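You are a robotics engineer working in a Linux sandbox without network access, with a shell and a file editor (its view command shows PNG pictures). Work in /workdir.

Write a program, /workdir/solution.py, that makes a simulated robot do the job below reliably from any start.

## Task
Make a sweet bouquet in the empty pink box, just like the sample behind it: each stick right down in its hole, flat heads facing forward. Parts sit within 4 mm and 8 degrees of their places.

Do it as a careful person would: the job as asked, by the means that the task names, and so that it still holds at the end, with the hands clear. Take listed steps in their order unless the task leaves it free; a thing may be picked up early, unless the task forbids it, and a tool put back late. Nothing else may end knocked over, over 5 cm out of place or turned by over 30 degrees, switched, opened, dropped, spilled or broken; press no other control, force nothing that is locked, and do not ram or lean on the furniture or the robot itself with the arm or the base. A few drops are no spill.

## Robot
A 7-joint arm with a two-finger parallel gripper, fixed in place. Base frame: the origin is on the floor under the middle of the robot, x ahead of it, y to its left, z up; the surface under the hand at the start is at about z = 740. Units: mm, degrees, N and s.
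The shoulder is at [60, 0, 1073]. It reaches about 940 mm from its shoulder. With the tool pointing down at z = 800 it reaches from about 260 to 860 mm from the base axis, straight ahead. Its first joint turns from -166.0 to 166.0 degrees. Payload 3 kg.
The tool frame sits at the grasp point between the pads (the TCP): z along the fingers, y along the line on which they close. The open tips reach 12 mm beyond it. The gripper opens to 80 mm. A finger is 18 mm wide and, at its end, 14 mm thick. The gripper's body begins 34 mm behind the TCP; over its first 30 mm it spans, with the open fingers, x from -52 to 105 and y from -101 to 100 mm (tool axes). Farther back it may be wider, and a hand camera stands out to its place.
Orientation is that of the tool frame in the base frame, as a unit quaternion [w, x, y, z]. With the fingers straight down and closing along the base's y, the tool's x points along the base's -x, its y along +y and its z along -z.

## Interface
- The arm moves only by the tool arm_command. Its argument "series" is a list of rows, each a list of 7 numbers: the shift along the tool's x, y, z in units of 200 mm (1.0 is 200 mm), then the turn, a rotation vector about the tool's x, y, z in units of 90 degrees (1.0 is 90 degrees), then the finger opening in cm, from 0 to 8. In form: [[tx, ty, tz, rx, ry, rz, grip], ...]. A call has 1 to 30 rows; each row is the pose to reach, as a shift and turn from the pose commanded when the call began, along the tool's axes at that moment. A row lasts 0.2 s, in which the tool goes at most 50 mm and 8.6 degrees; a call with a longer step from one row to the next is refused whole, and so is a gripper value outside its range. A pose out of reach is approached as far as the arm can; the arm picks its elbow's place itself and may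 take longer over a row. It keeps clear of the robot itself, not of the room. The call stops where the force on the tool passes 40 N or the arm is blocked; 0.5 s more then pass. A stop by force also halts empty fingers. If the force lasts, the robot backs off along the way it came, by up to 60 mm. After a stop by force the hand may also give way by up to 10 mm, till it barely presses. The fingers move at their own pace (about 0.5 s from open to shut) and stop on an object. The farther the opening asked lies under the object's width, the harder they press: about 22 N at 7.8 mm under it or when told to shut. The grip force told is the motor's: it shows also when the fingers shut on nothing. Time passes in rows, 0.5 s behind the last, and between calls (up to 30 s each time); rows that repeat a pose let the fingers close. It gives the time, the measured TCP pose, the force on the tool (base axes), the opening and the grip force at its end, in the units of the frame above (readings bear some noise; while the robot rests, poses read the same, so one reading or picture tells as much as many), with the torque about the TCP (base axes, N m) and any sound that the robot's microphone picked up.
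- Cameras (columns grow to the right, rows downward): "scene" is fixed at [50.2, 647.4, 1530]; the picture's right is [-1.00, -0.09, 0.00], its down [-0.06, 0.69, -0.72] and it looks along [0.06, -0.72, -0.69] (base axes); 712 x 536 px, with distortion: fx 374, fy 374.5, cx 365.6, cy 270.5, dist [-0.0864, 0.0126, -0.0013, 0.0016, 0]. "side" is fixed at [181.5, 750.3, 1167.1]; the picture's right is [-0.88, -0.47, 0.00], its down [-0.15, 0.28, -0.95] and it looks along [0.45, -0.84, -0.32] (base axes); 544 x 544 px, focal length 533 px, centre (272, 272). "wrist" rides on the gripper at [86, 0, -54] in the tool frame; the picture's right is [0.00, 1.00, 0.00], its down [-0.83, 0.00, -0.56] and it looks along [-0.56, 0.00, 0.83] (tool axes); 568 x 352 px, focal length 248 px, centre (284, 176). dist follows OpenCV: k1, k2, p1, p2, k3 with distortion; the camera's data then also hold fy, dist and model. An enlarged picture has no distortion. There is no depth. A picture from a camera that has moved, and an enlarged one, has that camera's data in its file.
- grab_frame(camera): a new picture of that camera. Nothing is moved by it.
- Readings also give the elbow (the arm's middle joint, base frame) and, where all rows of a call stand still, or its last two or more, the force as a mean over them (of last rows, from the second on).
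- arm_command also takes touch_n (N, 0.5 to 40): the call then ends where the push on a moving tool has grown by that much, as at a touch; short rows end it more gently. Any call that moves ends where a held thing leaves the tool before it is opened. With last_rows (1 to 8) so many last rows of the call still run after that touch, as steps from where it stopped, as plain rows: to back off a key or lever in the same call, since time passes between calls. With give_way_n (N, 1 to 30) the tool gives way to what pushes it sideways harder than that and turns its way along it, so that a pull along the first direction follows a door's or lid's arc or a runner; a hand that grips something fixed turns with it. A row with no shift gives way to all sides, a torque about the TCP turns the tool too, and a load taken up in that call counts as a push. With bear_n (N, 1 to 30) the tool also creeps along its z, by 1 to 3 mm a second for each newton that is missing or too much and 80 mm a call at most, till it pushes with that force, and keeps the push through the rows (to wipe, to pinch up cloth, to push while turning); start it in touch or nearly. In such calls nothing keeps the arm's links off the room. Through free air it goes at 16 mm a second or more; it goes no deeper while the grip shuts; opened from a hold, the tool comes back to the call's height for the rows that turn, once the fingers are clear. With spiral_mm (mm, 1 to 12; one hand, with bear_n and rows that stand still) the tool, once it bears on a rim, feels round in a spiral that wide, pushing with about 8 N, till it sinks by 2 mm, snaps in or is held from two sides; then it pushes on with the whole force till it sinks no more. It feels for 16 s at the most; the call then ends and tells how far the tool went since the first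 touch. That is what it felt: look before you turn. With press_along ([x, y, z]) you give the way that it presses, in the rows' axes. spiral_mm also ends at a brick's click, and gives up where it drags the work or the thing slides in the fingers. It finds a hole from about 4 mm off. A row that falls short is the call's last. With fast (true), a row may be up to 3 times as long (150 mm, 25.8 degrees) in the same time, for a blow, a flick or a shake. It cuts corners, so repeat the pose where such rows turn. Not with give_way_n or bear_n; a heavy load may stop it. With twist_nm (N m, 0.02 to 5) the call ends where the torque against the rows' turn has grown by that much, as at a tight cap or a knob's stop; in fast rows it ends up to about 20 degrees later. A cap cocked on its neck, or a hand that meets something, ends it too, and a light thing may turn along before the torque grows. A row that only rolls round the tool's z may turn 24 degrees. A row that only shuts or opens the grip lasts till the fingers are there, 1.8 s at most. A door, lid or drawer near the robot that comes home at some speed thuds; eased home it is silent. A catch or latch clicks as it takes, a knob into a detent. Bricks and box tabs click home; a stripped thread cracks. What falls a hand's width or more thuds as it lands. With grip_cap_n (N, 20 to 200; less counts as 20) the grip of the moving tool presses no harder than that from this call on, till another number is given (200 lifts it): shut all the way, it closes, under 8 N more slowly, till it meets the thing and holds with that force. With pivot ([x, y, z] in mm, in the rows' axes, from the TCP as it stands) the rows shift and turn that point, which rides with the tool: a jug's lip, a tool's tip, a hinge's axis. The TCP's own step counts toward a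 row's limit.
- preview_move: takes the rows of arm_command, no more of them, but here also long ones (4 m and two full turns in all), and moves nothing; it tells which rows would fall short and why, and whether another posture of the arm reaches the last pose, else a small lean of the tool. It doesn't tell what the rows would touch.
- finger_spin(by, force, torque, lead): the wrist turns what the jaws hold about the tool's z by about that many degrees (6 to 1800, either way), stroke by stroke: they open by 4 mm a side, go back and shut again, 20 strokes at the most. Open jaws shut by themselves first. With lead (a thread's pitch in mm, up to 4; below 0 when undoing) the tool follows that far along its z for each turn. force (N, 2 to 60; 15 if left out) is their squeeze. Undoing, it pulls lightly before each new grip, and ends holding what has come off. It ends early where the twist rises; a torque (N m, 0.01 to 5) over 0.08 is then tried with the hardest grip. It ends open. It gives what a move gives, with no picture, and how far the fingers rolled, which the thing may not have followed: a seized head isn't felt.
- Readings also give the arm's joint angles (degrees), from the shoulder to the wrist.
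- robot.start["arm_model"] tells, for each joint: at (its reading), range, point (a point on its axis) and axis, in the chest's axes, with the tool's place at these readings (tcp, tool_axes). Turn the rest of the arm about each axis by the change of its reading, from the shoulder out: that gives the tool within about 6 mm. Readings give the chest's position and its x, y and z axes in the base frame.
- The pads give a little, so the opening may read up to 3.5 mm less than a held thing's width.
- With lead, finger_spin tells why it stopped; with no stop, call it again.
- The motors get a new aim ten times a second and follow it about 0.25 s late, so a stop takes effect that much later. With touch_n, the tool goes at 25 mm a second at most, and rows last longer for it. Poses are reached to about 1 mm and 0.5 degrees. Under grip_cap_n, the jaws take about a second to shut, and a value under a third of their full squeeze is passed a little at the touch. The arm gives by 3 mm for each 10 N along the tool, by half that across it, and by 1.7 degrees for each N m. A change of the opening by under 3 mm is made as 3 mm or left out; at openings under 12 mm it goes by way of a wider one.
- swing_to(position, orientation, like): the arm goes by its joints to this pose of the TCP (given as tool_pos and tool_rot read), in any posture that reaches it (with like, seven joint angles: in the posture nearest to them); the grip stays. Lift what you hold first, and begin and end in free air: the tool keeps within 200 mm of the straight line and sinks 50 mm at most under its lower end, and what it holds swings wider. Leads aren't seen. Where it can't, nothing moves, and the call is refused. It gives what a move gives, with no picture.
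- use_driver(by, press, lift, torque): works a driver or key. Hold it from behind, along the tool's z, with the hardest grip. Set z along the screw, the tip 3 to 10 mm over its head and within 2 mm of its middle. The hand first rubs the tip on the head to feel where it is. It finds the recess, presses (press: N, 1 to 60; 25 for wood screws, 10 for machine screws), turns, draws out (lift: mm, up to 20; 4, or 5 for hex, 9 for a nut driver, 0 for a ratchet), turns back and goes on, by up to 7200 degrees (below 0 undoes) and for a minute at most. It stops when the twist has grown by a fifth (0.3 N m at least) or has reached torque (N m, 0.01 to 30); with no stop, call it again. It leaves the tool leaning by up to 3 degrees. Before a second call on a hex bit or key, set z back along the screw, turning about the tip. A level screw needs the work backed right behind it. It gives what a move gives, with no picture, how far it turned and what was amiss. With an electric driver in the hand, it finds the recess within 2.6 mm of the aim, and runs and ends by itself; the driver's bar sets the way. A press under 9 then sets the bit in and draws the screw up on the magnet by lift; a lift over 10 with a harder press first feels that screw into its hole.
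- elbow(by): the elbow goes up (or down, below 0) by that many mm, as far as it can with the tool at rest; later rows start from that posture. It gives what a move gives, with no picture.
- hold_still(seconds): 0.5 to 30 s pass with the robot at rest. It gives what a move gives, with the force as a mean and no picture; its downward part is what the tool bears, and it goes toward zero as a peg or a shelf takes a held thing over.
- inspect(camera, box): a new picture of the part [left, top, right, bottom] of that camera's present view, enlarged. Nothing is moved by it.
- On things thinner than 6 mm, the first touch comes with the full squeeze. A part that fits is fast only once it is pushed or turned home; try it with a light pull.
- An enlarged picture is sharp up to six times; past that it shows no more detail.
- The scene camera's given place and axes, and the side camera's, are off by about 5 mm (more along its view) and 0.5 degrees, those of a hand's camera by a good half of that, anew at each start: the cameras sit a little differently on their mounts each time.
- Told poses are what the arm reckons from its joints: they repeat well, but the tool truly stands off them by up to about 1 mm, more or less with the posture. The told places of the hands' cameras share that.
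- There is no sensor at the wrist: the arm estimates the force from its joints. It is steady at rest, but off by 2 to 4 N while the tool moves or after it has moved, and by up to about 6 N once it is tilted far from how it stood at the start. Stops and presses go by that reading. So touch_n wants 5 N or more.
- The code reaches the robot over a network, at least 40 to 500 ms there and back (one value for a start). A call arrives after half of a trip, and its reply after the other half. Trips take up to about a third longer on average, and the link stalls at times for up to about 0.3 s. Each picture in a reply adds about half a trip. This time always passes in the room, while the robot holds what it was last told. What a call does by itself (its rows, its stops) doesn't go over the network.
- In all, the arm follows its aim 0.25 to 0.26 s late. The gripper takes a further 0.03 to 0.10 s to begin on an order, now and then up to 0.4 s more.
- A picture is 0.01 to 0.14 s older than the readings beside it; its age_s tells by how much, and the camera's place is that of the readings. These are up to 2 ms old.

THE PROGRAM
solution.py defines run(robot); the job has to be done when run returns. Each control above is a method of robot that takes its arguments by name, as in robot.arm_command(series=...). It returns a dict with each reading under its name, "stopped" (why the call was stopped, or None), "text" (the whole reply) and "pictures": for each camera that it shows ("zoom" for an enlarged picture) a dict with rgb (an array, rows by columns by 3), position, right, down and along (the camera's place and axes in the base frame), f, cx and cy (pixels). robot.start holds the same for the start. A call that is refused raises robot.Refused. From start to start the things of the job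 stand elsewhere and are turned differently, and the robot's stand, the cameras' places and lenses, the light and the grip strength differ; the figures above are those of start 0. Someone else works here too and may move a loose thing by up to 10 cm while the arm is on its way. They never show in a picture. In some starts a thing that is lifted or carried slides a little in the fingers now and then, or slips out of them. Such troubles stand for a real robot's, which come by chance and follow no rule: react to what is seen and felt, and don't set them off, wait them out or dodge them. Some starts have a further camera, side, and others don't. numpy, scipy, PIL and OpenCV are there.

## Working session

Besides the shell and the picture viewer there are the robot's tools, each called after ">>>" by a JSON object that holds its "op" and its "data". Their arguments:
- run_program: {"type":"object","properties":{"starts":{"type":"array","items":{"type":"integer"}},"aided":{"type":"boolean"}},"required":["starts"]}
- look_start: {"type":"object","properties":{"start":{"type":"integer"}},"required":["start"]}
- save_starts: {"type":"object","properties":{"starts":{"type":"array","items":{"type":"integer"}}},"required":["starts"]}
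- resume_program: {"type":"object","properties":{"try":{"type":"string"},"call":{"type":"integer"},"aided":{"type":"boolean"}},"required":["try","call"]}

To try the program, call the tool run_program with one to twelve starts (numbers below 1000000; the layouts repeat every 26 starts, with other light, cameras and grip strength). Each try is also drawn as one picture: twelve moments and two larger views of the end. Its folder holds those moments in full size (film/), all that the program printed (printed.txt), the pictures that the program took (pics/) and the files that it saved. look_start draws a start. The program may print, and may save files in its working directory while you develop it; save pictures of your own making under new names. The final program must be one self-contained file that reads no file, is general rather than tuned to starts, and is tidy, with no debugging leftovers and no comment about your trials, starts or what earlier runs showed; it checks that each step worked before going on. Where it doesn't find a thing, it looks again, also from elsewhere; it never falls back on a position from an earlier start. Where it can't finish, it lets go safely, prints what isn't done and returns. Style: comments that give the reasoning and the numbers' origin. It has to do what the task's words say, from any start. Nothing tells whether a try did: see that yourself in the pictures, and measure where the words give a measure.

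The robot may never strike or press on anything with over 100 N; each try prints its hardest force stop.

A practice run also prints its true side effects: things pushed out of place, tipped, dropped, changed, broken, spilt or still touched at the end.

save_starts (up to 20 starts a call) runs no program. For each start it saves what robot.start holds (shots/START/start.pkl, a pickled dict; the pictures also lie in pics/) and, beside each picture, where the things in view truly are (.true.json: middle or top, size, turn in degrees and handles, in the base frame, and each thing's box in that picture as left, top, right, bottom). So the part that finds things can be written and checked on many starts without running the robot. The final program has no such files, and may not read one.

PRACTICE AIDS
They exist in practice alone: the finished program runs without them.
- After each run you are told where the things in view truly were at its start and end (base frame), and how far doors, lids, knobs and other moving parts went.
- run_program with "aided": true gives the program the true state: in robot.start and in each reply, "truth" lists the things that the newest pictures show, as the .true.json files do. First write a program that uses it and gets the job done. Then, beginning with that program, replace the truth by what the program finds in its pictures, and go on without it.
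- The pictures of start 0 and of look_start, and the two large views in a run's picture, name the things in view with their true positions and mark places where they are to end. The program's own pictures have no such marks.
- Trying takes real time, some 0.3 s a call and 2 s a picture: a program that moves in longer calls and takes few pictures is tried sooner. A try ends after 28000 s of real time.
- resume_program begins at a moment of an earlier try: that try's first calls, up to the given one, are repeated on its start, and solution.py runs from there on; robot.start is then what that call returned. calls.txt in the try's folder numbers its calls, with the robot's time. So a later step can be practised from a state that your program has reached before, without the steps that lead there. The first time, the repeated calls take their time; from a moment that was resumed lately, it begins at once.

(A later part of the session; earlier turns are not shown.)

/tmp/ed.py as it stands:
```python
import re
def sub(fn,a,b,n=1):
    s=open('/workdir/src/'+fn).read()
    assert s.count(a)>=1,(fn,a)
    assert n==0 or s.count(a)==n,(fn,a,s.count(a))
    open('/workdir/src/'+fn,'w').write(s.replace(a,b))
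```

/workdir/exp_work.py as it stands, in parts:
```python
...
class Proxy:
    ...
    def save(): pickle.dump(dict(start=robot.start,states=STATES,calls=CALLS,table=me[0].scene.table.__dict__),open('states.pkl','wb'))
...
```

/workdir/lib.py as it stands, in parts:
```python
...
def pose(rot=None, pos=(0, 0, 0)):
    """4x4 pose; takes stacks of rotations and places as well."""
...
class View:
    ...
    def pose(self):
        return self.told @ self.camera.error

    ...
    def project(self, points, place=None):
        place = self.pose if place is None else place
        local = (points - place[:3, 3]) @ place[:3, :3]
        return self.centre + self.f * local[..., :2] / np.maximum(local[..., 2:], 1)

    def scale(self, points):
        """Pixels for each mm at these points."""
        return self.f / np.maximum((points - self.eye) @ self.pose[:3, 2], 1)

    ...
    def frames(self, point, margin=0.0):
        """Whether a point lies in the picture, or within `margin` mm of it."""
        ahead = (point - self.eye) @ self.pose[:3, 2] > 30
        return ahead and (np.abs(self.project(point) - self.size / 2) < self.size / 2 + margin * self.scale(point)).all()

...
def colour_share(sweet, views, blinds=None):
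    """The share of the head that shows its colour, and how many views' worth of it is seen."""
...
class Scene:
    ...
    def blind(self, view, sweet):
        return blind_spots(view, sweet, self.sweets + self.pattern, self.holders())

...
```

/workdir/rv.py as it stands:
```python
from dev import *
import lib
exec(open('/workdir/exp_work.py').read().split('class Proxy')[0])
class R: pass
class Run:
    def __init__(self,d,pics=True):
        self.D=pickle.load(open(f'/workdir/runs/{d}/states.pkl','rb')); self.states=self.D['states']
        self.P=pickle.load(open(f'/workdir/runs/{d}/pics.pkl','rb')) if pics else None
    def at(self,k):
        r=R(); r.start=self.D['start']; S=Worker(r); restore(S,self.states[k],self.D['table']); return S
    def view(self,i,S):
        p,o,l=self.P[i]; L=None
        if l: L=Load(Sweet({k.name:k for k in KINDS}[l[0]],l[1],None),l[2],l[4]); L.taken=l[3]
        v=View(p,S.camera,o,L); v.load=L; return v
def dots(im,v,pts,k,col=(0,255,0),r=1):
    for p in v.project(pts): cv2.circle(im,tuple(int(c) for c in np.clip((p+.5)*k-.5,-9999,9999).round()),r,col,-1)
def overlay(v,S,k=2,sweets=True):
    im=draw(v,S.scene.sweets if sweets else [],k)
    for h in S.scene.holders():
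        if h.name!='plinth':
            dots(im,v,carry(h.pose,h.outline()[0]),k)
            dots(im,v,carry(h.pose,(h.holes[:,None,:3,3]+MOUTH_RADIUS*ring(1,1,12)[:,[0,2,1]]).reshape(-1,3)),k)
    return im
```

View /tmp/a.png

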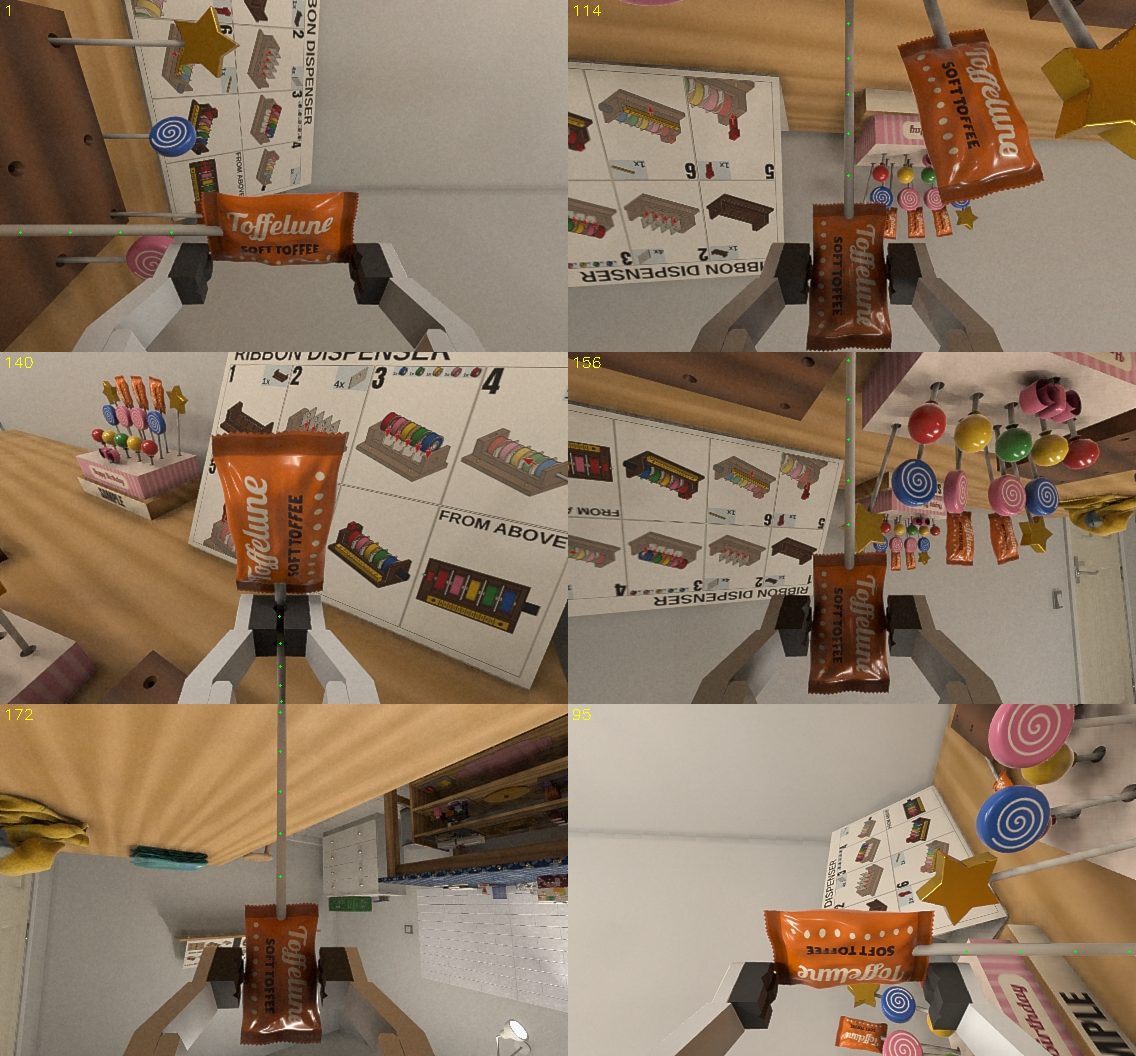

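```bash
cd /workdir && cat src/h_scene.py
```

```text
# ---------------------------------------------------------------- what is known of the scene

class Scene:
    """The table and the things on it, as the pictures have shown them so far."""

    def __init__(self, model):
        self.model, self.table = model, None
        # A stick left quite upright may fall into its hole's corner, 4.5 mm off at a tall
        # one's middle. Leaned a little, it rests against a side, as those in the fan do.
        self.box, self.sample, self.stands = bouquet_box("box", 0.7 * PLAY), bouquet_box("sample"), []
        self.sweets = []        # those of the kit, wherever they are
        self.pattern = []       # those of the sample

    def holders(self):
        found = [holder for holder in (self.box, *self.stands, self.sample) if holder.pose is not None]
        return found + [plinth(self.sample)] if self.sample.pose is not None else found

    def obstacles(self, without=(), also=()):
        sweets = [sweet for sweet in (*self.sweets, *self.pattern, *also) if sweet not in without]
        return Obstacles(self.model, self.table, self.holders(), sweets)

    def free_holes(self, holder):
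        taken = {sweet.hole for sweet in self.sweets + self.pattern if sweet.holder is holder}
        return [hole for hole in range(len(holder.holes)) if hole not in taken]

    def wanted(self, hole):
        """The sample's sweet in a hole."""
        return next((sweet for sweet in self.pattern if sweet.hole == hole), None)

    def placed(self, sweet):
        return sweet.holder is self.box and str(sweet) == str(self.wanted(sweet.hole))

    def unfilled(self):
        filled = {sweet.hole for sweet in self.sweets if self.placed(sweet)}
        return sorted(sweet.hole for sweet in self.pattern if sweet.hole not in filled)

    def kit(self):
        """The sweets that may be moved: those of the sample's sorts that are not in place yet."""
        sorts = {str(self.wanted(hole)) for hole in self.unfilled()}
        return [sweet for sweet in self.sweets if str(sweet) in sorts and not self.placed(sweet)]

    def refit_holder(self, holder, views, reaches=(4, 2, 1.5), **options):
        """Fits a block anew, with the sweets in it. It is left as it was if it does not fit
        (False) or is not in view (None)."""
        before = holder.pose
        share = fit_holder(holder, views, reaches, self.free_holes(holder), **options)
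        if share is None or share < 0.25:
            holder.pose = before
            return None if share is None else False
        for sweet in self.sweets:
            if sweet.holder is holder:
                sweet.pose = holder.pose @ inverse(before) @ sweet.pose
        return True

    def find_box(self, views):
        """Other white patches (the card, the sample) have no holes: the box's are 0.2 to 0.5 darker."""
        places = [snap_to_holes(self.box, place, views)
                  for place in search_holder(self.box, views, self.table.z + self.box.size[2])]
        contrasts = [np.percentile(hole_contrast(self.box, place, views), 70) for place in places]
        self.box.pose = places[int(np.argmax(contrasts))] if max(contrasts, default=0) > 0.1 else None
        if self.box.pose is not None and not self.refit_holder(self.box, views, (8, 4, 2)):
            self.box.pose = None

    def find_stands(self, views):
        """A stand is nearly square, so only the fit of its rims tells which way it lies."""
        for place in search_holder(stand(), views, self.table.z + stand().size[2]):
            if self.table.inside(place[:3, 3]) > 50 and all(other.distance(place[:3, 3]) > 50 for other in self.holders()):
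                blocks = stand(), stand()
                for block, yaw in zip(blocks, (0, 90)):
                    block.pose = snap_to_holes(block, place @ pose(turn(yaw * EZ)), views)
                shares = [fit_holder(block, views, (4, 2, 1.5)) or 0 for block in blocks]
                if max(shares) > 0.25:
                    self.stands.append(blocks[int(np.argmax(shares))])

    def blind(self, view, sweet):
        return blind_spots(view, sweet, self.sweets + self.pattern, self.holders())

    def clear_views(self, sweet, views):
        """The views that show the most of a sweet, eight at the most, and their blind spots."""
        rated = []
        for view in views:
            if view.frames(sweet.pose[:3, 3], 10):
                blind = self.blind(view, sweet)
                rated.append((colour_share(sweet, [view], [blind])[1] * view.scale(sweet.pose[:3, 3]), view, blind))
        rated = sorted(rated, key=lambda entry: -entry[0])[:8]
        return [entry[1] for entry in rated], [entry[2] for entry in rated]

    def lying_flat(self, sweet):
        """The pose near a sweet's in which it lies flat on the table or a block, if there is one."""
        middle, up = sweet.pose[:3, 3], sweet.pose[:3, 2]
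        levels = [self.table.z] + [holder.pose[2, 3] for holder in self.holders()]
        gaps = np.array(levels) + sweet.kind.half[1] - middle[2]
        gap = gaps[np.abs(gaps).argmin()]
        if abs(gap) < 3 and sweet.kind is BALL:
            return shifted(sweet.pose, gap * EZ)
        if abs(gap) < 3 and abs(up[2]) < 0.04 and abs(sweet.pose[2, 1]) > 0.96:
            return frame_of(up * (1, 1, 0), sweet.pose[2, 1] * EZ, middle + gap * EZ)
        return None

    def refit(self, sweet, views, blinds, loosely=False):
        """Fits a sweet within what its support leaves free. Gives how well it fits, from 0
        to 1 (true ones score over 0.3), or None if too little of it is in view. For a sweet
        that is known, a third of its colour will do, as glare may take the rest."""
        def coloured():
            return min(1, colour_share(sweet, views, blinds)[0] * (1 if loosely else 3))

        if colour_share(sweet, views, blinds)[1] < 0.4:
            return None
        if sweet.holder:        # a stick is loose in its hole by 2 degrees, about the hole's middle
            anchor = sweet.holder.pose @ sweet.holder.holes[sweet.hole] @ pose(pos=-HOLE_DEPTH / 2 * EZ)
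            spin = 20 if len(views) > 1 else 3      # one view hardly shows how a face is turned
            return fit_sweet(sweet, views, blinds, anchor, (0.7, 0.7, 1, 1.5, 1.5, spin))[0] * coloured()
        leeway = (10, 10, 10, 15, 15, 15) if loosely else (4, 4, 1, 1.5, 1.5, 5)
        outline, stick = fit_sweet(sweet, views, blinds, pose(pos=sweet.pose[:3, 3]), leeway)
        flat = self.lying_flat(sweet)
        if flat is not None:
            sweet.pose, tilt = flat, 2 if sweet.kind is BALL else 0.2
            fit_sweet(sweet, views, blinds, pose(pos=flat[:3, 3]), (4, 4, 0.1, tilt, tilt, 5), (2.5, 2))
        return outline * coloured() * min(1, 0.3 + stick)

    def rate(self, sweet, views):
        """Fits a sweet that is only supposed so far, from other beginnings too if need be."""
        views, blinds = self.clear_views(sweet, views)
        slides = [] if sweet.holder else [pose(pos=side * sweet.kind.half[2] / 2 * EZ) for side in (-1, 1)]
        spins = [] if sweet.kind is BALL else [pose(turn(angle * EZ)) for angle in (-50, 50, 90)]
        best = (0, sweet.pose)
        for place in sweet.pose @ np.array([np.eye(4), *slides, *spins]):
            sweet.pose = place
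            if best[0] < 0.45 and colour_share(sweet, views, blinds)[0] > 0.3:
                quality = self.refit(sweet, views, blinds, loosely=True) or 0
                best = max(best, (quality, sweet.pose), key=lambda entry: entry[0])
        sweet.pose = best[1]
        return best[0] and best[0] * (1 - colour_around(sweet, views, blinds)) ** 2

    def admit(self, supposed, views, into, least=0.25):
        """Takes up the supposed sweets that fit and have their place to themselves, best
        first; a stick in a hole is likelier than a loose one."""
        def crowded(sweet):
            return any(np.linalg.norm((sweet.pose - other.pose)[:3, 3]) < (22 if alike(sweet.colour, other.colour) else 10)
                       or sweet.holder and (sweet.holder, sweet.hole) == (other.holder, other.hole)
                       for other in self.sweets + self.pattern)

        supposed = [sweet for sweet in supposed if not crowded(sweet)]
        for sweet in supposed:
            sweet.quality = self.rate(sweet, views)
        for sweet in sorted(supposed, key=lambda sweet: -sweet.quality - 0.15 * bool(sweet.holder)):
            if sweet.quality > least and not crowded(sweet):
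                into.append(sweet)

    def read_holes(self, holder, views, into):
        """Supposes each sort in each free hole. Sweets that are known hide others, so it
        is done till nothing more turns up."""
        count = -1
        while count < len(into):
            count = len(into)
            supposed = [Sweet(kind, colour, holder.seat(hole, kind), holder, hole)
                        for hole in self.free_holes(holder) for kind, colour in SORTS]
            self.admit([sweet for sweet in supposed if colour_share(sweet, views)[0] > 0.2], views, into)

    def bearers(self, colour, middle, views):
        """The sweets that a head of this colour at this place may belong to."""
        supposed = []
        for kind in [kind for kind in KINDS if colour in kind.colours]:
            supposed += [Sweet(kind, colour, frame_of(-way, EZ, middle))
                         for way in stick_directions(kind, middle, views, self.holders(), self.table)]
            supposed += [Sweet(kind, colour, holder.seat(hole, kind), holder, hole)
                         for holder in (self.box, *self.stands) for hole in self.free_holes(holder)
                         if np.linalg.norm(holder.seat(hole, kind)[:3, 3] - middle) < 10]
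        return supposed

    def find_strays(self, views):
        heads = []
        for colour, middle in stray_heads(views, self.sweets + self.pattern, self.holders(), self.table):
            if all(other != colour or np.linalg.norm(middle - place) > 15 for other, place in heads):
                heads.append((colour, middle))
        self.admit([sweet for head in heads for sweet in self.bearers(*head, views)], views, self.sweets)

    def review(self, sweet, views):
        """Decides anew, with close views, what a loose head belongs to, if to a sweet at all."""
        self.sweets.remove(sweet)
        count = len(self.sweets)
        self.admit([sweet] + self.bearers(sweet.colour, sweet.pose[:3, 3], views), views, self.sweets,
                   0.25 if sweet.kind is BOW else 0.35)
        del self.sweets[count + 1:]
        for found in self.sweets[count:]:
            found.seen_close = True

    def find_sweets(self, views):
        """Keeps the known sweets that are still in their places and looks for the others."""
        for sweet in list(self.sweets):
            quality = self.refit(sweet, *self.clear_views(sweet, views))
            if quality is not None and quality < 0.2:
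                self.sweets.remove(sweet)
        for _ in range(2):
            for holder in (self.box, *self.stands):
                self.read_holes(holder, views, self.sweets)
            self.find_strays(views)

    def lacking(self, load=None):
        """The sorts of the sample of which the kit has shown too few."""
        held = [load.sweet] if load else []
        wanted, found = (Counter(map(str, sweets)) for sweets in (self.pattern, self.sweets + held))
        return list(wanted - found)


class Unfinished(Exception):
    """The job cannot be carried on."""


class Surprise(Exception):
    """Something is not as the scene has it, near a place or else at the work in hand."""

    def __init__(self, message, place=None):
        super().__init__(message)
        self.place = place


class Surveyor:
    """Takes the camera about and keeps the scene up to date."""

    def __init__(self, robot):
        self.robot, self.arm, self.camera = robot, Arm(robot), Camera(robot.start["pictures"]["wrist"])
        self.scene = Scene(self.arm.model)

    def picture(self, target=None, width=None):
        """The wrist camera's whole view, or so many mm of it round a target."""
        camera, arm = self.camera, self.arm
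        if width is None:
            picture = self.robot.grab_frame(camera="wrist")["pictures"]["wrist"]
        else:
            local = carry(inverse(arm.measured() @ MOUNT), target)
            half = camera.size / 2 * np.clip(width * camera.f / local[2] / camera.size[0], 1 / 6, 1)
            middle = np.clip(camera.centre + camera.f * local[:2] / local[2], half, camera.size - half)
            box = np.rint(np.r_[middle - half, middle + half]).astype(int).tolist()
            picture = self.robot.inspect(camera="wrist", box=box)["pictures"]["zoom"]
        return View(picture, camera, arm.width(), arm.load)

    def travel(self, goal, obstacles):
        """Goes to a pose by a clear way; False if there is none."""
        way = find_way(self.arm, obstacles, self.arm.aim, goal, self.arm.span(), self.arm.load)
        for station in way or []:
            if not self.arm.move(station):
                if self.arm.reading["stopped"]:
                    raise Surprise(f"the arm was stopped on its way ({self.arm.reading['stopped']})", self.arm.aim[:3, 3])
                return False
        if way:
            self.arm.settle()
        return way is not None

    def look(self, target, distance, direction=EZ, width=None):
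        """A list with one view of the target, or with none if the camera cannot get there."""
        obstacles = self.scene.obstacles()
        for tool in view_poses(self.arm, obstacles, target, distance, unit(direction))[:12:3]:
            if self.travel(tool, obstacles):
                return [self.picture(target, width)]
        return []

    def look_round(self, target, distance, width, count, first=0, slant=30):
        """Views of a target from evenly spread sides."""
        bearings = heading(-target) + first + (np.arange(count) - (count - 1) / 2) * 360 / max(count, 3)
        return [view for bearing in bearings
                for view in self.look(target, distance, turn(bearing * EZ) @ turn(slant * EY) @ EZ, width)]

    def close_views(self, sweet, first=0):
        return self.look_round(carry(sweet.pose, sweet.kind.tip / 3), 250, 300, 2, first, 25)

    def first_look(self):
        """Nothing is known of the room yet but that the way back toward the base is free. From
        there, three views of 98 degrees each, 50 apart, show the table and its walls."""
        views = [View(self.robot.start["pictures"]["wrist"], self.camera, self.arm.width())]
        outward = self.arm.aim[:3, 3] * (1, 1, 0)
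        place = 330 * unit(outward) + (TABLE_Z + 380) * EZ
        self.arm.move(pose(self.arm.aim[:3, :3], place))
        for aside in (-50, 0, 50):
            self.arm.move(pose(turn((heading(outward) + aside) * EZ) @ DOWN, place))
            views.append(self.picture())
        self.scene.table = Table(views, TABLE_Z)
        if not self.scene.table.found:
            raise Unfinished("the table was not found")
        return views

    def tour(self, attempt):
        """Views from above of the table round the box, every 190 mm; each attempt has its
        own places and goes farther. From 430 mm the hand passes over all that is not yet known."""
        table, box = self.scene.table, self.scene.box
        middle = 650 * unit(self.arm.aim[:3, 3] * (1, 1, 0)) if box.pose is None else box.pose[:3, 3] * (1, 1, 0)
        steps = 190 * (np.arange(-4, 5) + 0.5 * (attempt % 2))
        around = lattice(steps + 63 * (attempt // 2), steps, [0]) @ table.axes.T
        targets = middle + around[np.linalg.norm(around, axis=1) < 450 + 100 * attempt] + table.z * EZ
        radius = np.linalg.norm(targets[:, :2], axis=1)
        wanted = (radius > 420) & (radius < 950) & (table.inside(targets) > 60) & (table.pillar_distance(targets) > -80)
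        targets, views = list(targets[wanted]), []
        while targets:
            target = targets.pop(int(np.argmin(np.linalg.norm(targets - self.arm.aim[:3, 3], axis=1))))
            views += self.look(target, 430)
        return views

    def calibrate(self, views):
        """The box's holes, seen from all sides, tell how the camera really sits."""
        box = self.scene.box
        close = self.look_round(box.pose[:3, 3], 290, 340, 4)
        if self.scene.refit_holder(box, views + close, (8, 4, 4, 2, 1.5, 1.5), calibrate=True):
            self.scene.table.z = box.pose[2, 3] - box.size[2]
        return close

    def read_sample(self, views):
        scene, sample = self.scene, self.scene.sample
        search_sample(sample, views, scene.table.z + PLINTH_HEIGHT + sample.size[2], scene.box)
        if sample.pose is None:
            return []
        middle, close = carry(sample.pose, 50 * EZ), []
        for aside in (-25, 25):
            close += self.look(middle, 330, sample.pose[:3, :3] @ turn(aside * EY) @ (0, -0.6, 1), 420)
        scene.pattern.clear()
        scene.refit_holder(sample, views + close, (8, 4, 2))
        scene.read_holes(sample, views + close, scene.pattern)
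        return close

    def survey(self, near=None):
        """Finds all that the job needs, looking again from elsewhere for what is lacking.
        Where a place is given, it looks there first."""
        scene = self.scene
        first = scene.table is None
        views = self.first_look() if first else []
        for attempt in range(0 if near is None else -1, 4):
            if first and scene.box.pose is None:
                scene.find_box(views)
            views += self.tour(attempt) if attempt >= 0 else self.look_round(near * (1, 1, 0) + scene.table.z * EZ, 430, None, 3, slant=18)
            if first:
                scene.table = Table(views, scene.table.z)
            for holder in (scene.box, *scene.stands):
                if holder.pose is not None and scene.refit_holder(holder, views, (6, 3, 1.5), known=not first) is False:
                    holder.pose = None
            scene.stands = [block for block in scene.stands if block.pose is not None]
            scene.sweets = [sweet for sweet in scene.sweets if not sweet.holder or sweet.holder.pose is not None]
            if scene.box.pose is None:
                scene.find_box(views)
            if scene.box.pose is None:
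                continue
            if not self.camera.calibrated:
                views += self.calibrate(views)
                self.camera.calibrated = True
                scene.table = Table(views, scene.table.z)
            scene.find_stands(views)
            if first and (attempt or scene.free_holes(scene.sample)):
                views += self.read_sample(views)
            scene.table.set_pillars(scene.holders(), scene.sweets)
            scene.find_sweets(views)
            for sweet in [sweet for sweet in scene.sweets if not sweet.holder and not sweet.seen_close]:
                views += self.close_views(sweet, 90 * attempt)
                scene.review(sweet, views)
            if scene.lacking(self.arm.load):
                scene.find_sweets(views)
            scene.table.set_pillars(scene.holders(), scene.sweets)
            if not scene.lacking(self.arm.load) and not (first and scene.free_holes(scene.sample)):
                return views
        if scene.box.pose is None or not scene.pattern:
            raise Unfinished("the empty box or the sample was not found")
        return views
```

```bash
cd /workdir && grep -n -B4 -A3 "no longer" runs/026_start7/log.txt runs/026_start11/log.txt | cut -c1-200 | head -80; cat ed.py mk.sh
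```

```text
runs/026_start7/log.txt-128-   check 2 100.0 [-2.5  0.9 -0.2] 0
runs/026_start7/log.txt-129-      TRUE moved ball lollipop [391.0, 457.0, 793.0] yaw -17.0 tilt 10 38
runs/026_start7/log.txt-130-#10 call 251 pic 44 plan 11s blue swirl loose->box 6 edge tilt 15 lean 16,19 cost 24.7
runs/026_start7/log.txt-131-      settle 39.5 2.7
runs/026_start7/log.txt:132:SURPRISE a blue swirl is no longer where it was
runs/026_start7/log.txt-133-      settle 24.0 24.0
runs/026_start7/log.txt-134-      settle 20.1 20.0
runs/026_start7/log.txt-135-      settle 21.5 21.5
--
runs/026_start7/log.txt-329-   down 15.4 True [-0.7  1.4  0.8]
runs/026_start7/log.txt-330-      stop 17.9 [-0.3  0.6 -0.6]
runs/026_start7/log.txt-331-   down 14.2 True [0.2 1.1 0.1]
runs/026_start7/log.txt-332-   down 12.6 True [0.1 1.3 1. ]
runs/026_start7/log.txt:333:SURPRISE a orange toffee is no longer where it was
runs/026_start7/log.txt-334-      settle 21.5 21.4
runs/026_start7/log.txt-335-SURVEY [462.6 483.3 896.3] pics 119 124 20 s lacking [] ['orange toffee [170. 804. 747.] q0.80', 'orange toffee [493. 543. 756.] q0.85']
runs/026_start7/log.txt-336-      TRUE moved toffee pick [478.0, 500.0, 786.0] yaw 160.0 tilt 122 80
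runs/026_start7/log.txt-337-#23 call 652 pic 124 plan 12s orange toffee loose->table None edge tilt 100 lean 23,10 cost 38.5
runs/026_start7/log.txt-338-      settle 42.5 42.5
runs/026_start7/log.txt:339:SURPRISE a pink bow is no longer where it was
runs/026_start7/log.txt-340-      settle 54.6 7.1
runs/026_start7/log.txt-341-      settle 22.6 22.6
runs/026_start7/log.txt-342-SURVEY [406.3 406.9 801. ] pics 125 128 10 s lacking [] ['orange toffee [171. 806. 747.] q0.80', 'orange toffee [493. 543. 756.] q0.85']
runs/026_start7/log.txt-343-#24 call 667 pic 128 plan 12s orange toffee loose->table None edge tilt 100 lean 23,10 cost 38.7
runs/026_start7/log.txt-344-      settle 23.8 23.8
runs/026_start7/log.txt:345:SURPRISE a pink bow is no longer where it was
runs/026_start7/log.txt-346-      settle 30.6 20.4
runs/026_start7/log.txt-347-      settle 26.4 26.4
runs/026_start7/log.txt-348-      settle 40.9 40.8
runs/026_start7/log.txt-349-      settle 30.0 30.0
runs/026_start7/log.txt-350-SURVEY [406.2 407.5 801.4] pics 129 132 11 s lacking [] ['orange toffee [170. 807. 747.] q0.80', 'orange toffee [493. 543. 756.] q0.85']
runs/026_start7/log.txt-351-#25 call 682 pic 132 plan 13s orange toffee loose->table None edge tilt 100 lean 23,10 cost 40.6
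runs/026_start7/log.txt-352-      settle 34.8 34.5
runs/026_start7/log.txt:353:SURPRISE a pink bow is no longer where it was
runs/026_start7/log.txt-354-      settle 45.6 29.9
runs/026_start7/log.txt-355-      settle 37.1 37.1
runs/026_start7/log.txt-356-      settle 53.0 44.5
--
runs/026_start7/log.txt-479-   down 19.6 True [-0.8  0.8 -1.9]
runs/026_start7/log.txt-480-      stop 20.8 [-1.8  1.1 -2.4]
runs/026_start7/log.txt-481-   down 17.7 True [-1.5  1.1 -1.5]
runs/026_start7/log.txt-482-   down 14.9 True [-2.7  1.  -1.5]
runs/026_start7/log.txt:483:SURPRISE a orange toffee is no longer where it was
runs/026_start7/log.txt-484-      settle 26.3 15.6
runs/026_start7/log.txt-485-      settle 24.1 24.1
runs/026_start7/log.txt-486-SURVEY [156.  665.  887.4] pics 177 182 39 s lacking [] ['orange toffee [137. 769. 747.] q0.69']
--
runs/026_start11/log.txt-280-   down 27.2 True [-1.7 -1.7 -0.6]
runs/026_start11/log.txt-281-      stop 30.2 [-1.7 -2.8  0.2]
runs/026_start11/log.txt-282-   down 27.8 True [-2.  -2.1  0.3]
runs/026_start11/log.txt-283-   down -1.8 True [-2.1 -0.5 -1.6]
runs/026_start11/log.txt:284:SURPRISE a yellow ball is no longer where it was
runs/026_start11/log.txt-285-SURVEY [542.3 312.5 818.4] pics 100 105 26 s lacking [] ['orange toffee [744. 345. 747.] q0.85', 'orange toffee [378. 395. 747.] q0.75']
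runs/026_start11/log.txt-286-      TRUE moved toffee pick [429.0, 415.0, 747.0] yaw -68.0 tilt 90 133
runs/026_start11/log.txt-287-#25 call 536 pic 105 plan 12s orange toffee loose->box 12 edge tilt 70 lean 20,70 cost 9.5
def path(fn): return '/workdir/src/'+fn+('' if fn.endswith('.py') else '.py')
def sub(fn,a,b,n=1):
    s=open(path(fn)).read()
    assert s.count(a)>=1,(fn,a)
    assert n==0 or s.count(a)==n,(fn,a,s.count(a))
    open(path(fn),'w').write(s.replace(a,b))
def cut(fn,start,end,new):
    s=open(path(fn)).read(); assert s.count(start)==1,(fn,start,s.count(start)); i=s.index(start); j=s.index(end,i+1) if end else len(s)
    open(path(fn),'w').write(s[:i]+new+s[j:])
#!/bin/bash
# mk.sh [MODE] : dev build; MODE = None | "'pre'" | "('017_start1',123)"
cd /workdir; (cat src/*.py exp_work.py; echo "MODE=${1:-None}") > solution.py; python3 -m py_compile solution.py && wc -l solution.py
```

```bash
cd /workdir && cat > t.py <<'E'
from rv import *
ims=[]
for d,k,i in (('026_start7',23,124),('026_start11',24,99)):
    r=Run(d); S=r.at(k); v=r.view(i,S)
    for s in S.scene.sweets:
        if v.frames(s.pose[:3,3],-15) and v.scale(s.pose[:3,3])>.8:
            sh=colour_share(s,[v],[S.scene.blind(v,s)])
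            if sh[1]>.6 and sh[0]<.3: print(d,s,np.round(sh,2),v.project(s.pose[:3,3]))
    ims.append(overlay(v,S,2))
Image.fromarray(np.vstack(ims)).save('/tmp/a.png')
E
python3 t.py; sed -n 120,130p runs/026_start7/log.txt | cut -c1-200; grep -n "TRUE moved" runs/026_start7/log.txt | head -14
```

```text
026_start7 pink bow [0.1 0.6] [249.2 294.7]
026_start11 yellow ball [0.1 0.7] [378.8  69.4]
   sight 67.5 [-0.6  1.2 -0.6] [-0.6 -1.1  0. ]
      settle 35.8 35.8
      settle 67.3 55.2
      settle 40.1 29.8
   check 3 100.0 [ 1.3 -0.8  0.4] 0
   check 5 95.8 [ 2.1  0.8 -0.2] 0
   check 4 100.0 [ 2.6 -0.8 -0.4] 0
   check 1 100.0 [-2.  -0.  -0.6] 0
   check 2 100.0 [-2.5  0.9 -0.2] 0
      TRUE moved ball lollipop [391.0, 457.0, 793.0] yaw -17.0 tilt 10 38
#10 call 251 pic 44 plan 11s blue swirl loose->box 6 edge tilt 15 lean 16,19 cost 24.7
36:      TRUE moved toffee pick [721.0, 229.0, 1057.0] yaw -85.0 tilt 78 234
43:      TRUE moved toffee pick [184.0, 349.0, 747.0] yaw -153.0 tilt 90 418
52:      TRUE moved ball lollipop [424.0, 432.0, 794.0] yaw 142.0 tilt 3 164
53:      TRUE moved swirl lollipop [722.0, 480.0, 746.0] yaw -113.0 tilt 90 140
64:      TRUE moved ball lollipop [489.0, 389.0, 792.0] yaw 142.0 tilt 16 78
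73:      TRUE moved ball lollipop [457.0, 410.0, 793.0] yaw 22.0 tilt 10 38
84:      TRUE moved ball lollipop [156.0, 665.0, 785.0] yaw 118.0 tilt 2 355
94:      TRUE moved ball lollipop [359.0, 478.0, 792.0] yaw -114.0 tilt 16 80
102:      TRUE moved ball lollipop [449.0, 78.0, 753.0] yaw 150.0 tilt 90 182
110:      TRUE moved ball lollipop [531.0, 309.0, 785.0] yaw -150.0 tilt 1 91
129:      TRUE moved ball lollipop [391.0, 457.0, 793.0] yaw -17.0 tilt 10 38
150:      TRUE moved swirl lollipop [654.0, 538.0, 746.0] yaw -113.0 tilt 90 89
162:      TRUE moved swirl lollipop [422.0, 473.0, 815.0] yaw 145.0 tilt 7 179
180:      TRUE moved swirl lollipop [386.0, 499.0, 813.0] yaw 145.0 tilt 14 44Traceback (most recent call last):
  File "/workdir/t.py", line 10, in <module>
    Image.fromarray(np.vstack(ims)).save('/tmp/a.png')
    ^^^^^
NameError: name 'Image' is not defined. Did you mean: 'ndimage'?
```

View /tmp/a.png

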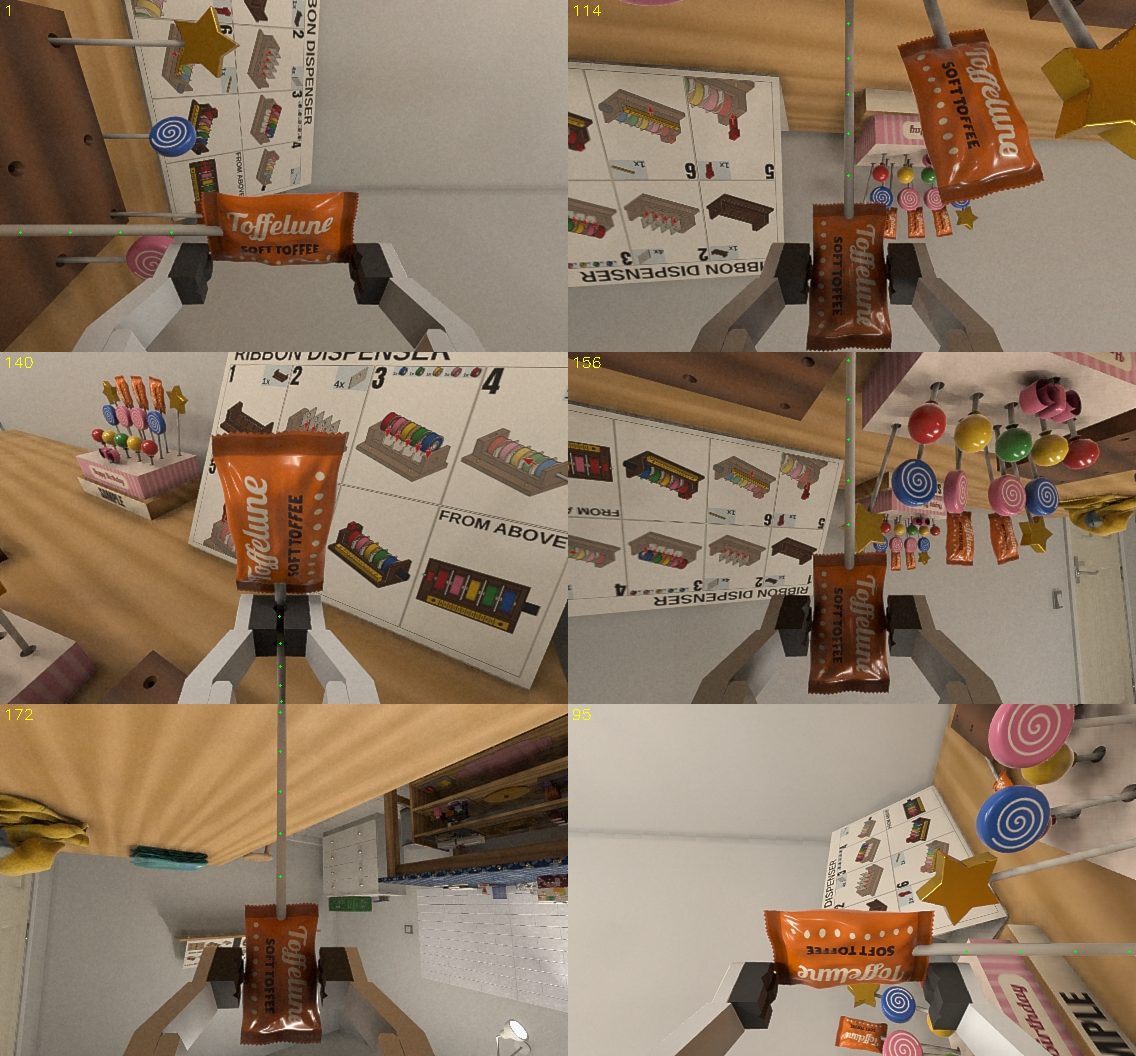

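```bash
cd /workdir && grep -v "settle\|stop " runs/026_start7/log.txt | awk '/^#22 /,/^#23 /' | cut -c1-150; grep -v "settle\|stop " runs/026_start7/log.txt | awk '/^#2[6-9] /,/^#33 /' | cut -c1-130 | head -90
```

```text
#22 call 528 pic 113 plan 9s orange toffee loose->box 12 edge tilt 45 lean 45,45 cost 9.5
   sight 77.5 [ 0.4 -0.6 -0. ] [-0.1  0.3 -0. ]
   shut True 32.1 33.0 [-1.4 -0.7 -0.1] [0.4 0.5 0.1]
   load True turn [-0.3 -2.5  0.3] tip [-4.8  0.9  4. ] w 32.1 at [-0. 40.  1.]
   holder None [0. 0.] 0.0
   down 28.7 True [ 0.   0.4 -0.9]
   load True turn [-0.3 -2.5  0.3] tip [-4.8  1.2  4. ] w 32.1 at [-0. 40. -0.]
   holder None [0. 0.] 0.0
   down 28.6 True [0.6 1.5 0.3]
   down 28.4 True [-0.5  1.4  0.2]
   down 28.1 True [ 0.2  0.6 -0.6]
   down 28.0 True [-0.8 -0.3  0.4]
   down 27.1 True [-1.1  0.3  0.1]
   down 27.4 True [-0.5  0.3  0. ]
   down 26.6 True [0.6 0.  0.7]
   down 26.2 True [-1.6  0.4 -0.6]
   down 25.7 True [-0.7  1.5 -1.2]
   down 25.1 True [-0.1  1.3 -1. ]
   down 24.2 True [ 0.6 -0.6 -1.1]
   down 23.3 True [-0.4  0.7 -0.2]
   down 22.2 True [-0.6  0.3 -1.6]
   down 21.5 True [-0.4  0.8 -0.5]
   down 20.4 True [ 0.5  0.1 -0.2]
   down 21.5 True [ 0.4  0.6 -0.2]
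   down 20.1 True [-0.1 -0.1 -1.3]
   down 20.1 True [ 0.1  0.9 -0.8]
   down 19.1 True [ 1.4  1.7 -0.2]
   down 19.9 True [-0.1 -0.3  0.7]
   down 15.7 True [0.1 2.1 4.7]
   down 20.2 True [-0.5  0.5  0.1]
   down 19.1 True [-0.8  0.1 -0.6]
   down 16.4 True [ 0.1  1.  -0.7]
   down 15.4 True [-0.7  1.4  0.8]
   down 14.2 True [0.2 1.1 0.1]
   down 12.6 True [0.1 1.3 1. ]
SURPRISE a orange toffee is no longer where it was
SURVEY [462.6 483.3 896.3] pics 119 124 20 s lacking [] ['orange toffee [170. 804. 747.] q0.80', 'orange toffee [493. 543. 756.] q0.85']
      TRUE moved toffee pick [478.0, 500.0, 786.0] yaw 160.0 tilt 122 80
#23 call 652 pic 124 plan 12s orange toffee loose->table None edge tilt 100 lean 23,10 cost 38.5
#26 call 697 pic 136 plan 12s orange toffee loose->table None edge tilt 100 lean 23,10 cost 40.6
   sight 87.5 [-0.6  1.3 -0.3] [-0.8  0.3 -0.2]
   shut True 31.9 33.0 [-1.7 -0.2 -1.1] [0.4 0.1 0.5]
   down 6.4 True [ 0.4  1.2 -0.8]
   lies [ 0.2  0.9 -1. ] 0.3 90.0
      TRUE moved toffee pick [112.0, 429.0, 747.0] yaw 60.0 tilt 90 332
#27 call 716 pic 139 plan 16s orange toffee loose->stand 1 stick tilt 90 lean 0,90 cost 28.0
   sight 72.5 [ 1.5 -1.7  0. ] [0.  0.3 0. ]
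   shut True 2.9 4.5 [-0.2 -0.1 -1.5] [0.8 0.2 0.1]
   load True turn [0.  3.6 0.4] tip [ 0.7 -0.6  6.2] w 2.9 at [40. -0. -0.]
   holder None [0. 0.] 0.0
   down 29.2 True [-0.3  1.7  0.6]
   load True turn [0.  3.6 0.5] tip [ 0.7 -0.8  6.2] w 2.9 at [40. -0.  0.]
   holder None [0. 0.] 0.0
   down 29.1 True [-0.1  2.   0.6]
   down 4.6 True [-0.2  1.2 -0.2]
   down 2.6 False [-2.8 -0.7 10.1]
   sight 60.0 [-1.2  1.1 -0.2] [0.3 0.5 0. ]
      TRUE moved toffee pick [672.0, 346.0, 831.0] yaw 167.0 tilt 2 302
#28 call 750 pic 145 plan 4s orange toffee stand1->box 12 face tilt 0 lean 1,2 cost 0.0
   holder True [ 0.3 -0. ] 0.1
   sight 82.5 [ 1.5  4.5 -0.1] [ 2.  -0.1  0.5]
   shut True 24.2 14.0 [-1.2  0.1 -1.9] [ 0.1 -0.6  0.7]
SURPRISE the fingers did not get a orange toffee between them
SURVEY [669.5 343.5 887.2] pics 146 151 42 s lacking [] ['orange toffee [157. 403. 747.] q0.90']
#29 call 773 pic 151 plan 3s orange toffee stand1->box 12 face tilt 0 lean 2,2 cost 0.0
   holder True [0.3 0. ] 0.0
   sight 77.5 [-1.1  0.6 -0.1] [ 0.1  0.5 -0.1]
   shut True 14.0 14.0 [-1.3  0.  -0.6] [0.4 0.1 0.7]
   load True turn [-0.4  0.   0. ] tip [ 0.   0.9 -0. ] w 14.0 at [-0. 40. -0.]
   holder True [ 0.7 -0.4] 0.0
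   down -0.4 False [-2.1 -1.1  2.9]
   sight 77.4 [-2.2 -3.1 -0.1] [ 1.6 -0.  -0.1]
      TRUE moved toffee pick [461.0, 482.0, 840.0] yaw -35.0 tilt 3 51
#30 call 794 pic 155 plan 6s orange toffee loose->stand 8 edge tilt 50 lean 40,50 cost 24.9
   sight 80.0 [ 3.3 -1.8 -0. ] [ 0.  -0.6  0. ]
   shut True 31.9 33.0 [-0.3  1.  -0.6] [ 0.3 -0.8  0.4]
   load True turn [-0.5 -7.2  0.6] tip [-13.4   2.1  11.9] w 31.9 at [ 0. -0.  0.]
   holder True [-0.3  0. ] 0.0
   down 28.1 True [-0.3  1.1 -0.5]
   load True turn [-0.5 -5.4  0.6] tip [-9.9  1.8  9.1] w 31.9 at [40.  0. -0.]
   holder True [-0.2  0.4] 0.1
   down 28.1 True [ 0.   1.4 -0.7]
   down -2.8 False [-0.4  0.8 -0.9]
   down -9.2 False [-0.5  0.7  1.5]
SURPRISE a orange toffee did not go into its hole
SURVEY [531.6 308.5 887.4] pics 160 169 75 s lacking [] []
      TRUE moved toffee pick [273.0, 546.0, 930.0] yaw 105.0 tilt 60 176
#31 call 853 pic 169 plan 5s orange toffee loose->table None edge tilt 45 lean 45,45 cost 49.7
   down 8.8 True [-2.4 -1.7 -1.3]
   lies [ 1.8 -2.6 -1. ] 0.4 82.5
      TRUE moved toffee pick [190.0, 351.0, 747.0] yaw -150.0 tilt 90 280
#32 call 863 pic 171 plan 8s orange toffee loose->stand 8 edge tilt 50 lean 40,50 cost 30.9
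   sight 80.0 [-0.4  0.6 -0. ] [-0.  0. -0.]
   shut True 31.9 33.0 [-1.5 -0.5 -0.2] [0.3 0.6 0.4]
   load True turn [-0.2 -6.5  0.3] tip [-12.    0.9  10.8] w 31.9 at [ -0. -40.  -0.]
   holder None [0. 0.] 0.0
   down 29.1 True [-1.4  1.  -1.2]
   load True turn [-0.2 -6.5  0.3] tip [-12.    0.9  10.8] w 31.9 at [ -0. -40.  -0.]
   holder None [0. 0.] 0.0
   down 28.9 True [-2.4 -0.4 -1.2]
   down 28.9 True [-2.  -0.2 -1.2]
   down 28.9 True [-1.1  1.  -2.5]
   down 28.7 True [-2.  -1.  -2.8]
   down 28.7 True [-2.3  1.3 -1.6]
   down 28.5 True [-2.7 -0.2 -2.2]
   down 28.3 True [-1.   0.9 -1.1]
   down 28.1 True [-1.7  0.7 -2. ]
   down 27.9 True [-2.1  0.5 -2.1]
   down 27.8 True [-2.   0.7 -2.7]
   down 27.4 True [-1.5  0.1 -2.1]
   down 27.2 True [-1.   0.7 -0.9]
   down 26.7 True [-0.9  0.8 -2. ]
   down 26.4 True [-1.8  0.2 -2. ]
   down 25.7 True [-2.2 -0.2 -2.6]
   down 25.6 True [-2.   1.2 -2. ]
   down 25.0 True [-1.4  0.4 -2.4]
   down 24.2 True [-1.5  0.6 -1.7]
   down 23.4 True [-1.5  0.7 -2.1]
   down 22.5 True [-2.   1.2 -2.2]
   down 21.3 True [-1.6  0.3 -2.7]
   down 19.6 True [-0.8  0.8 -1.9]
   down 17.7 True [-1.5  1.1 -1.5]
   down 14.9 True [-2.7  1.  -1.5]
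SURPRISE a orange toffee is no longer where it was
SURVEY [156.  665.  887.4] pics 177 182 39 s lacking [] ['orange toffee [137. 769. 747.] q0.69']
      TRUE moved toffee pick [127.0, 716.0, 747.0] yaw 169.0 tilt 90 368
#33 call 988 pic 182 plan 15s orange toffee loose->stand 7 edge tilt 90 lean 0,90 cost 37.9
```

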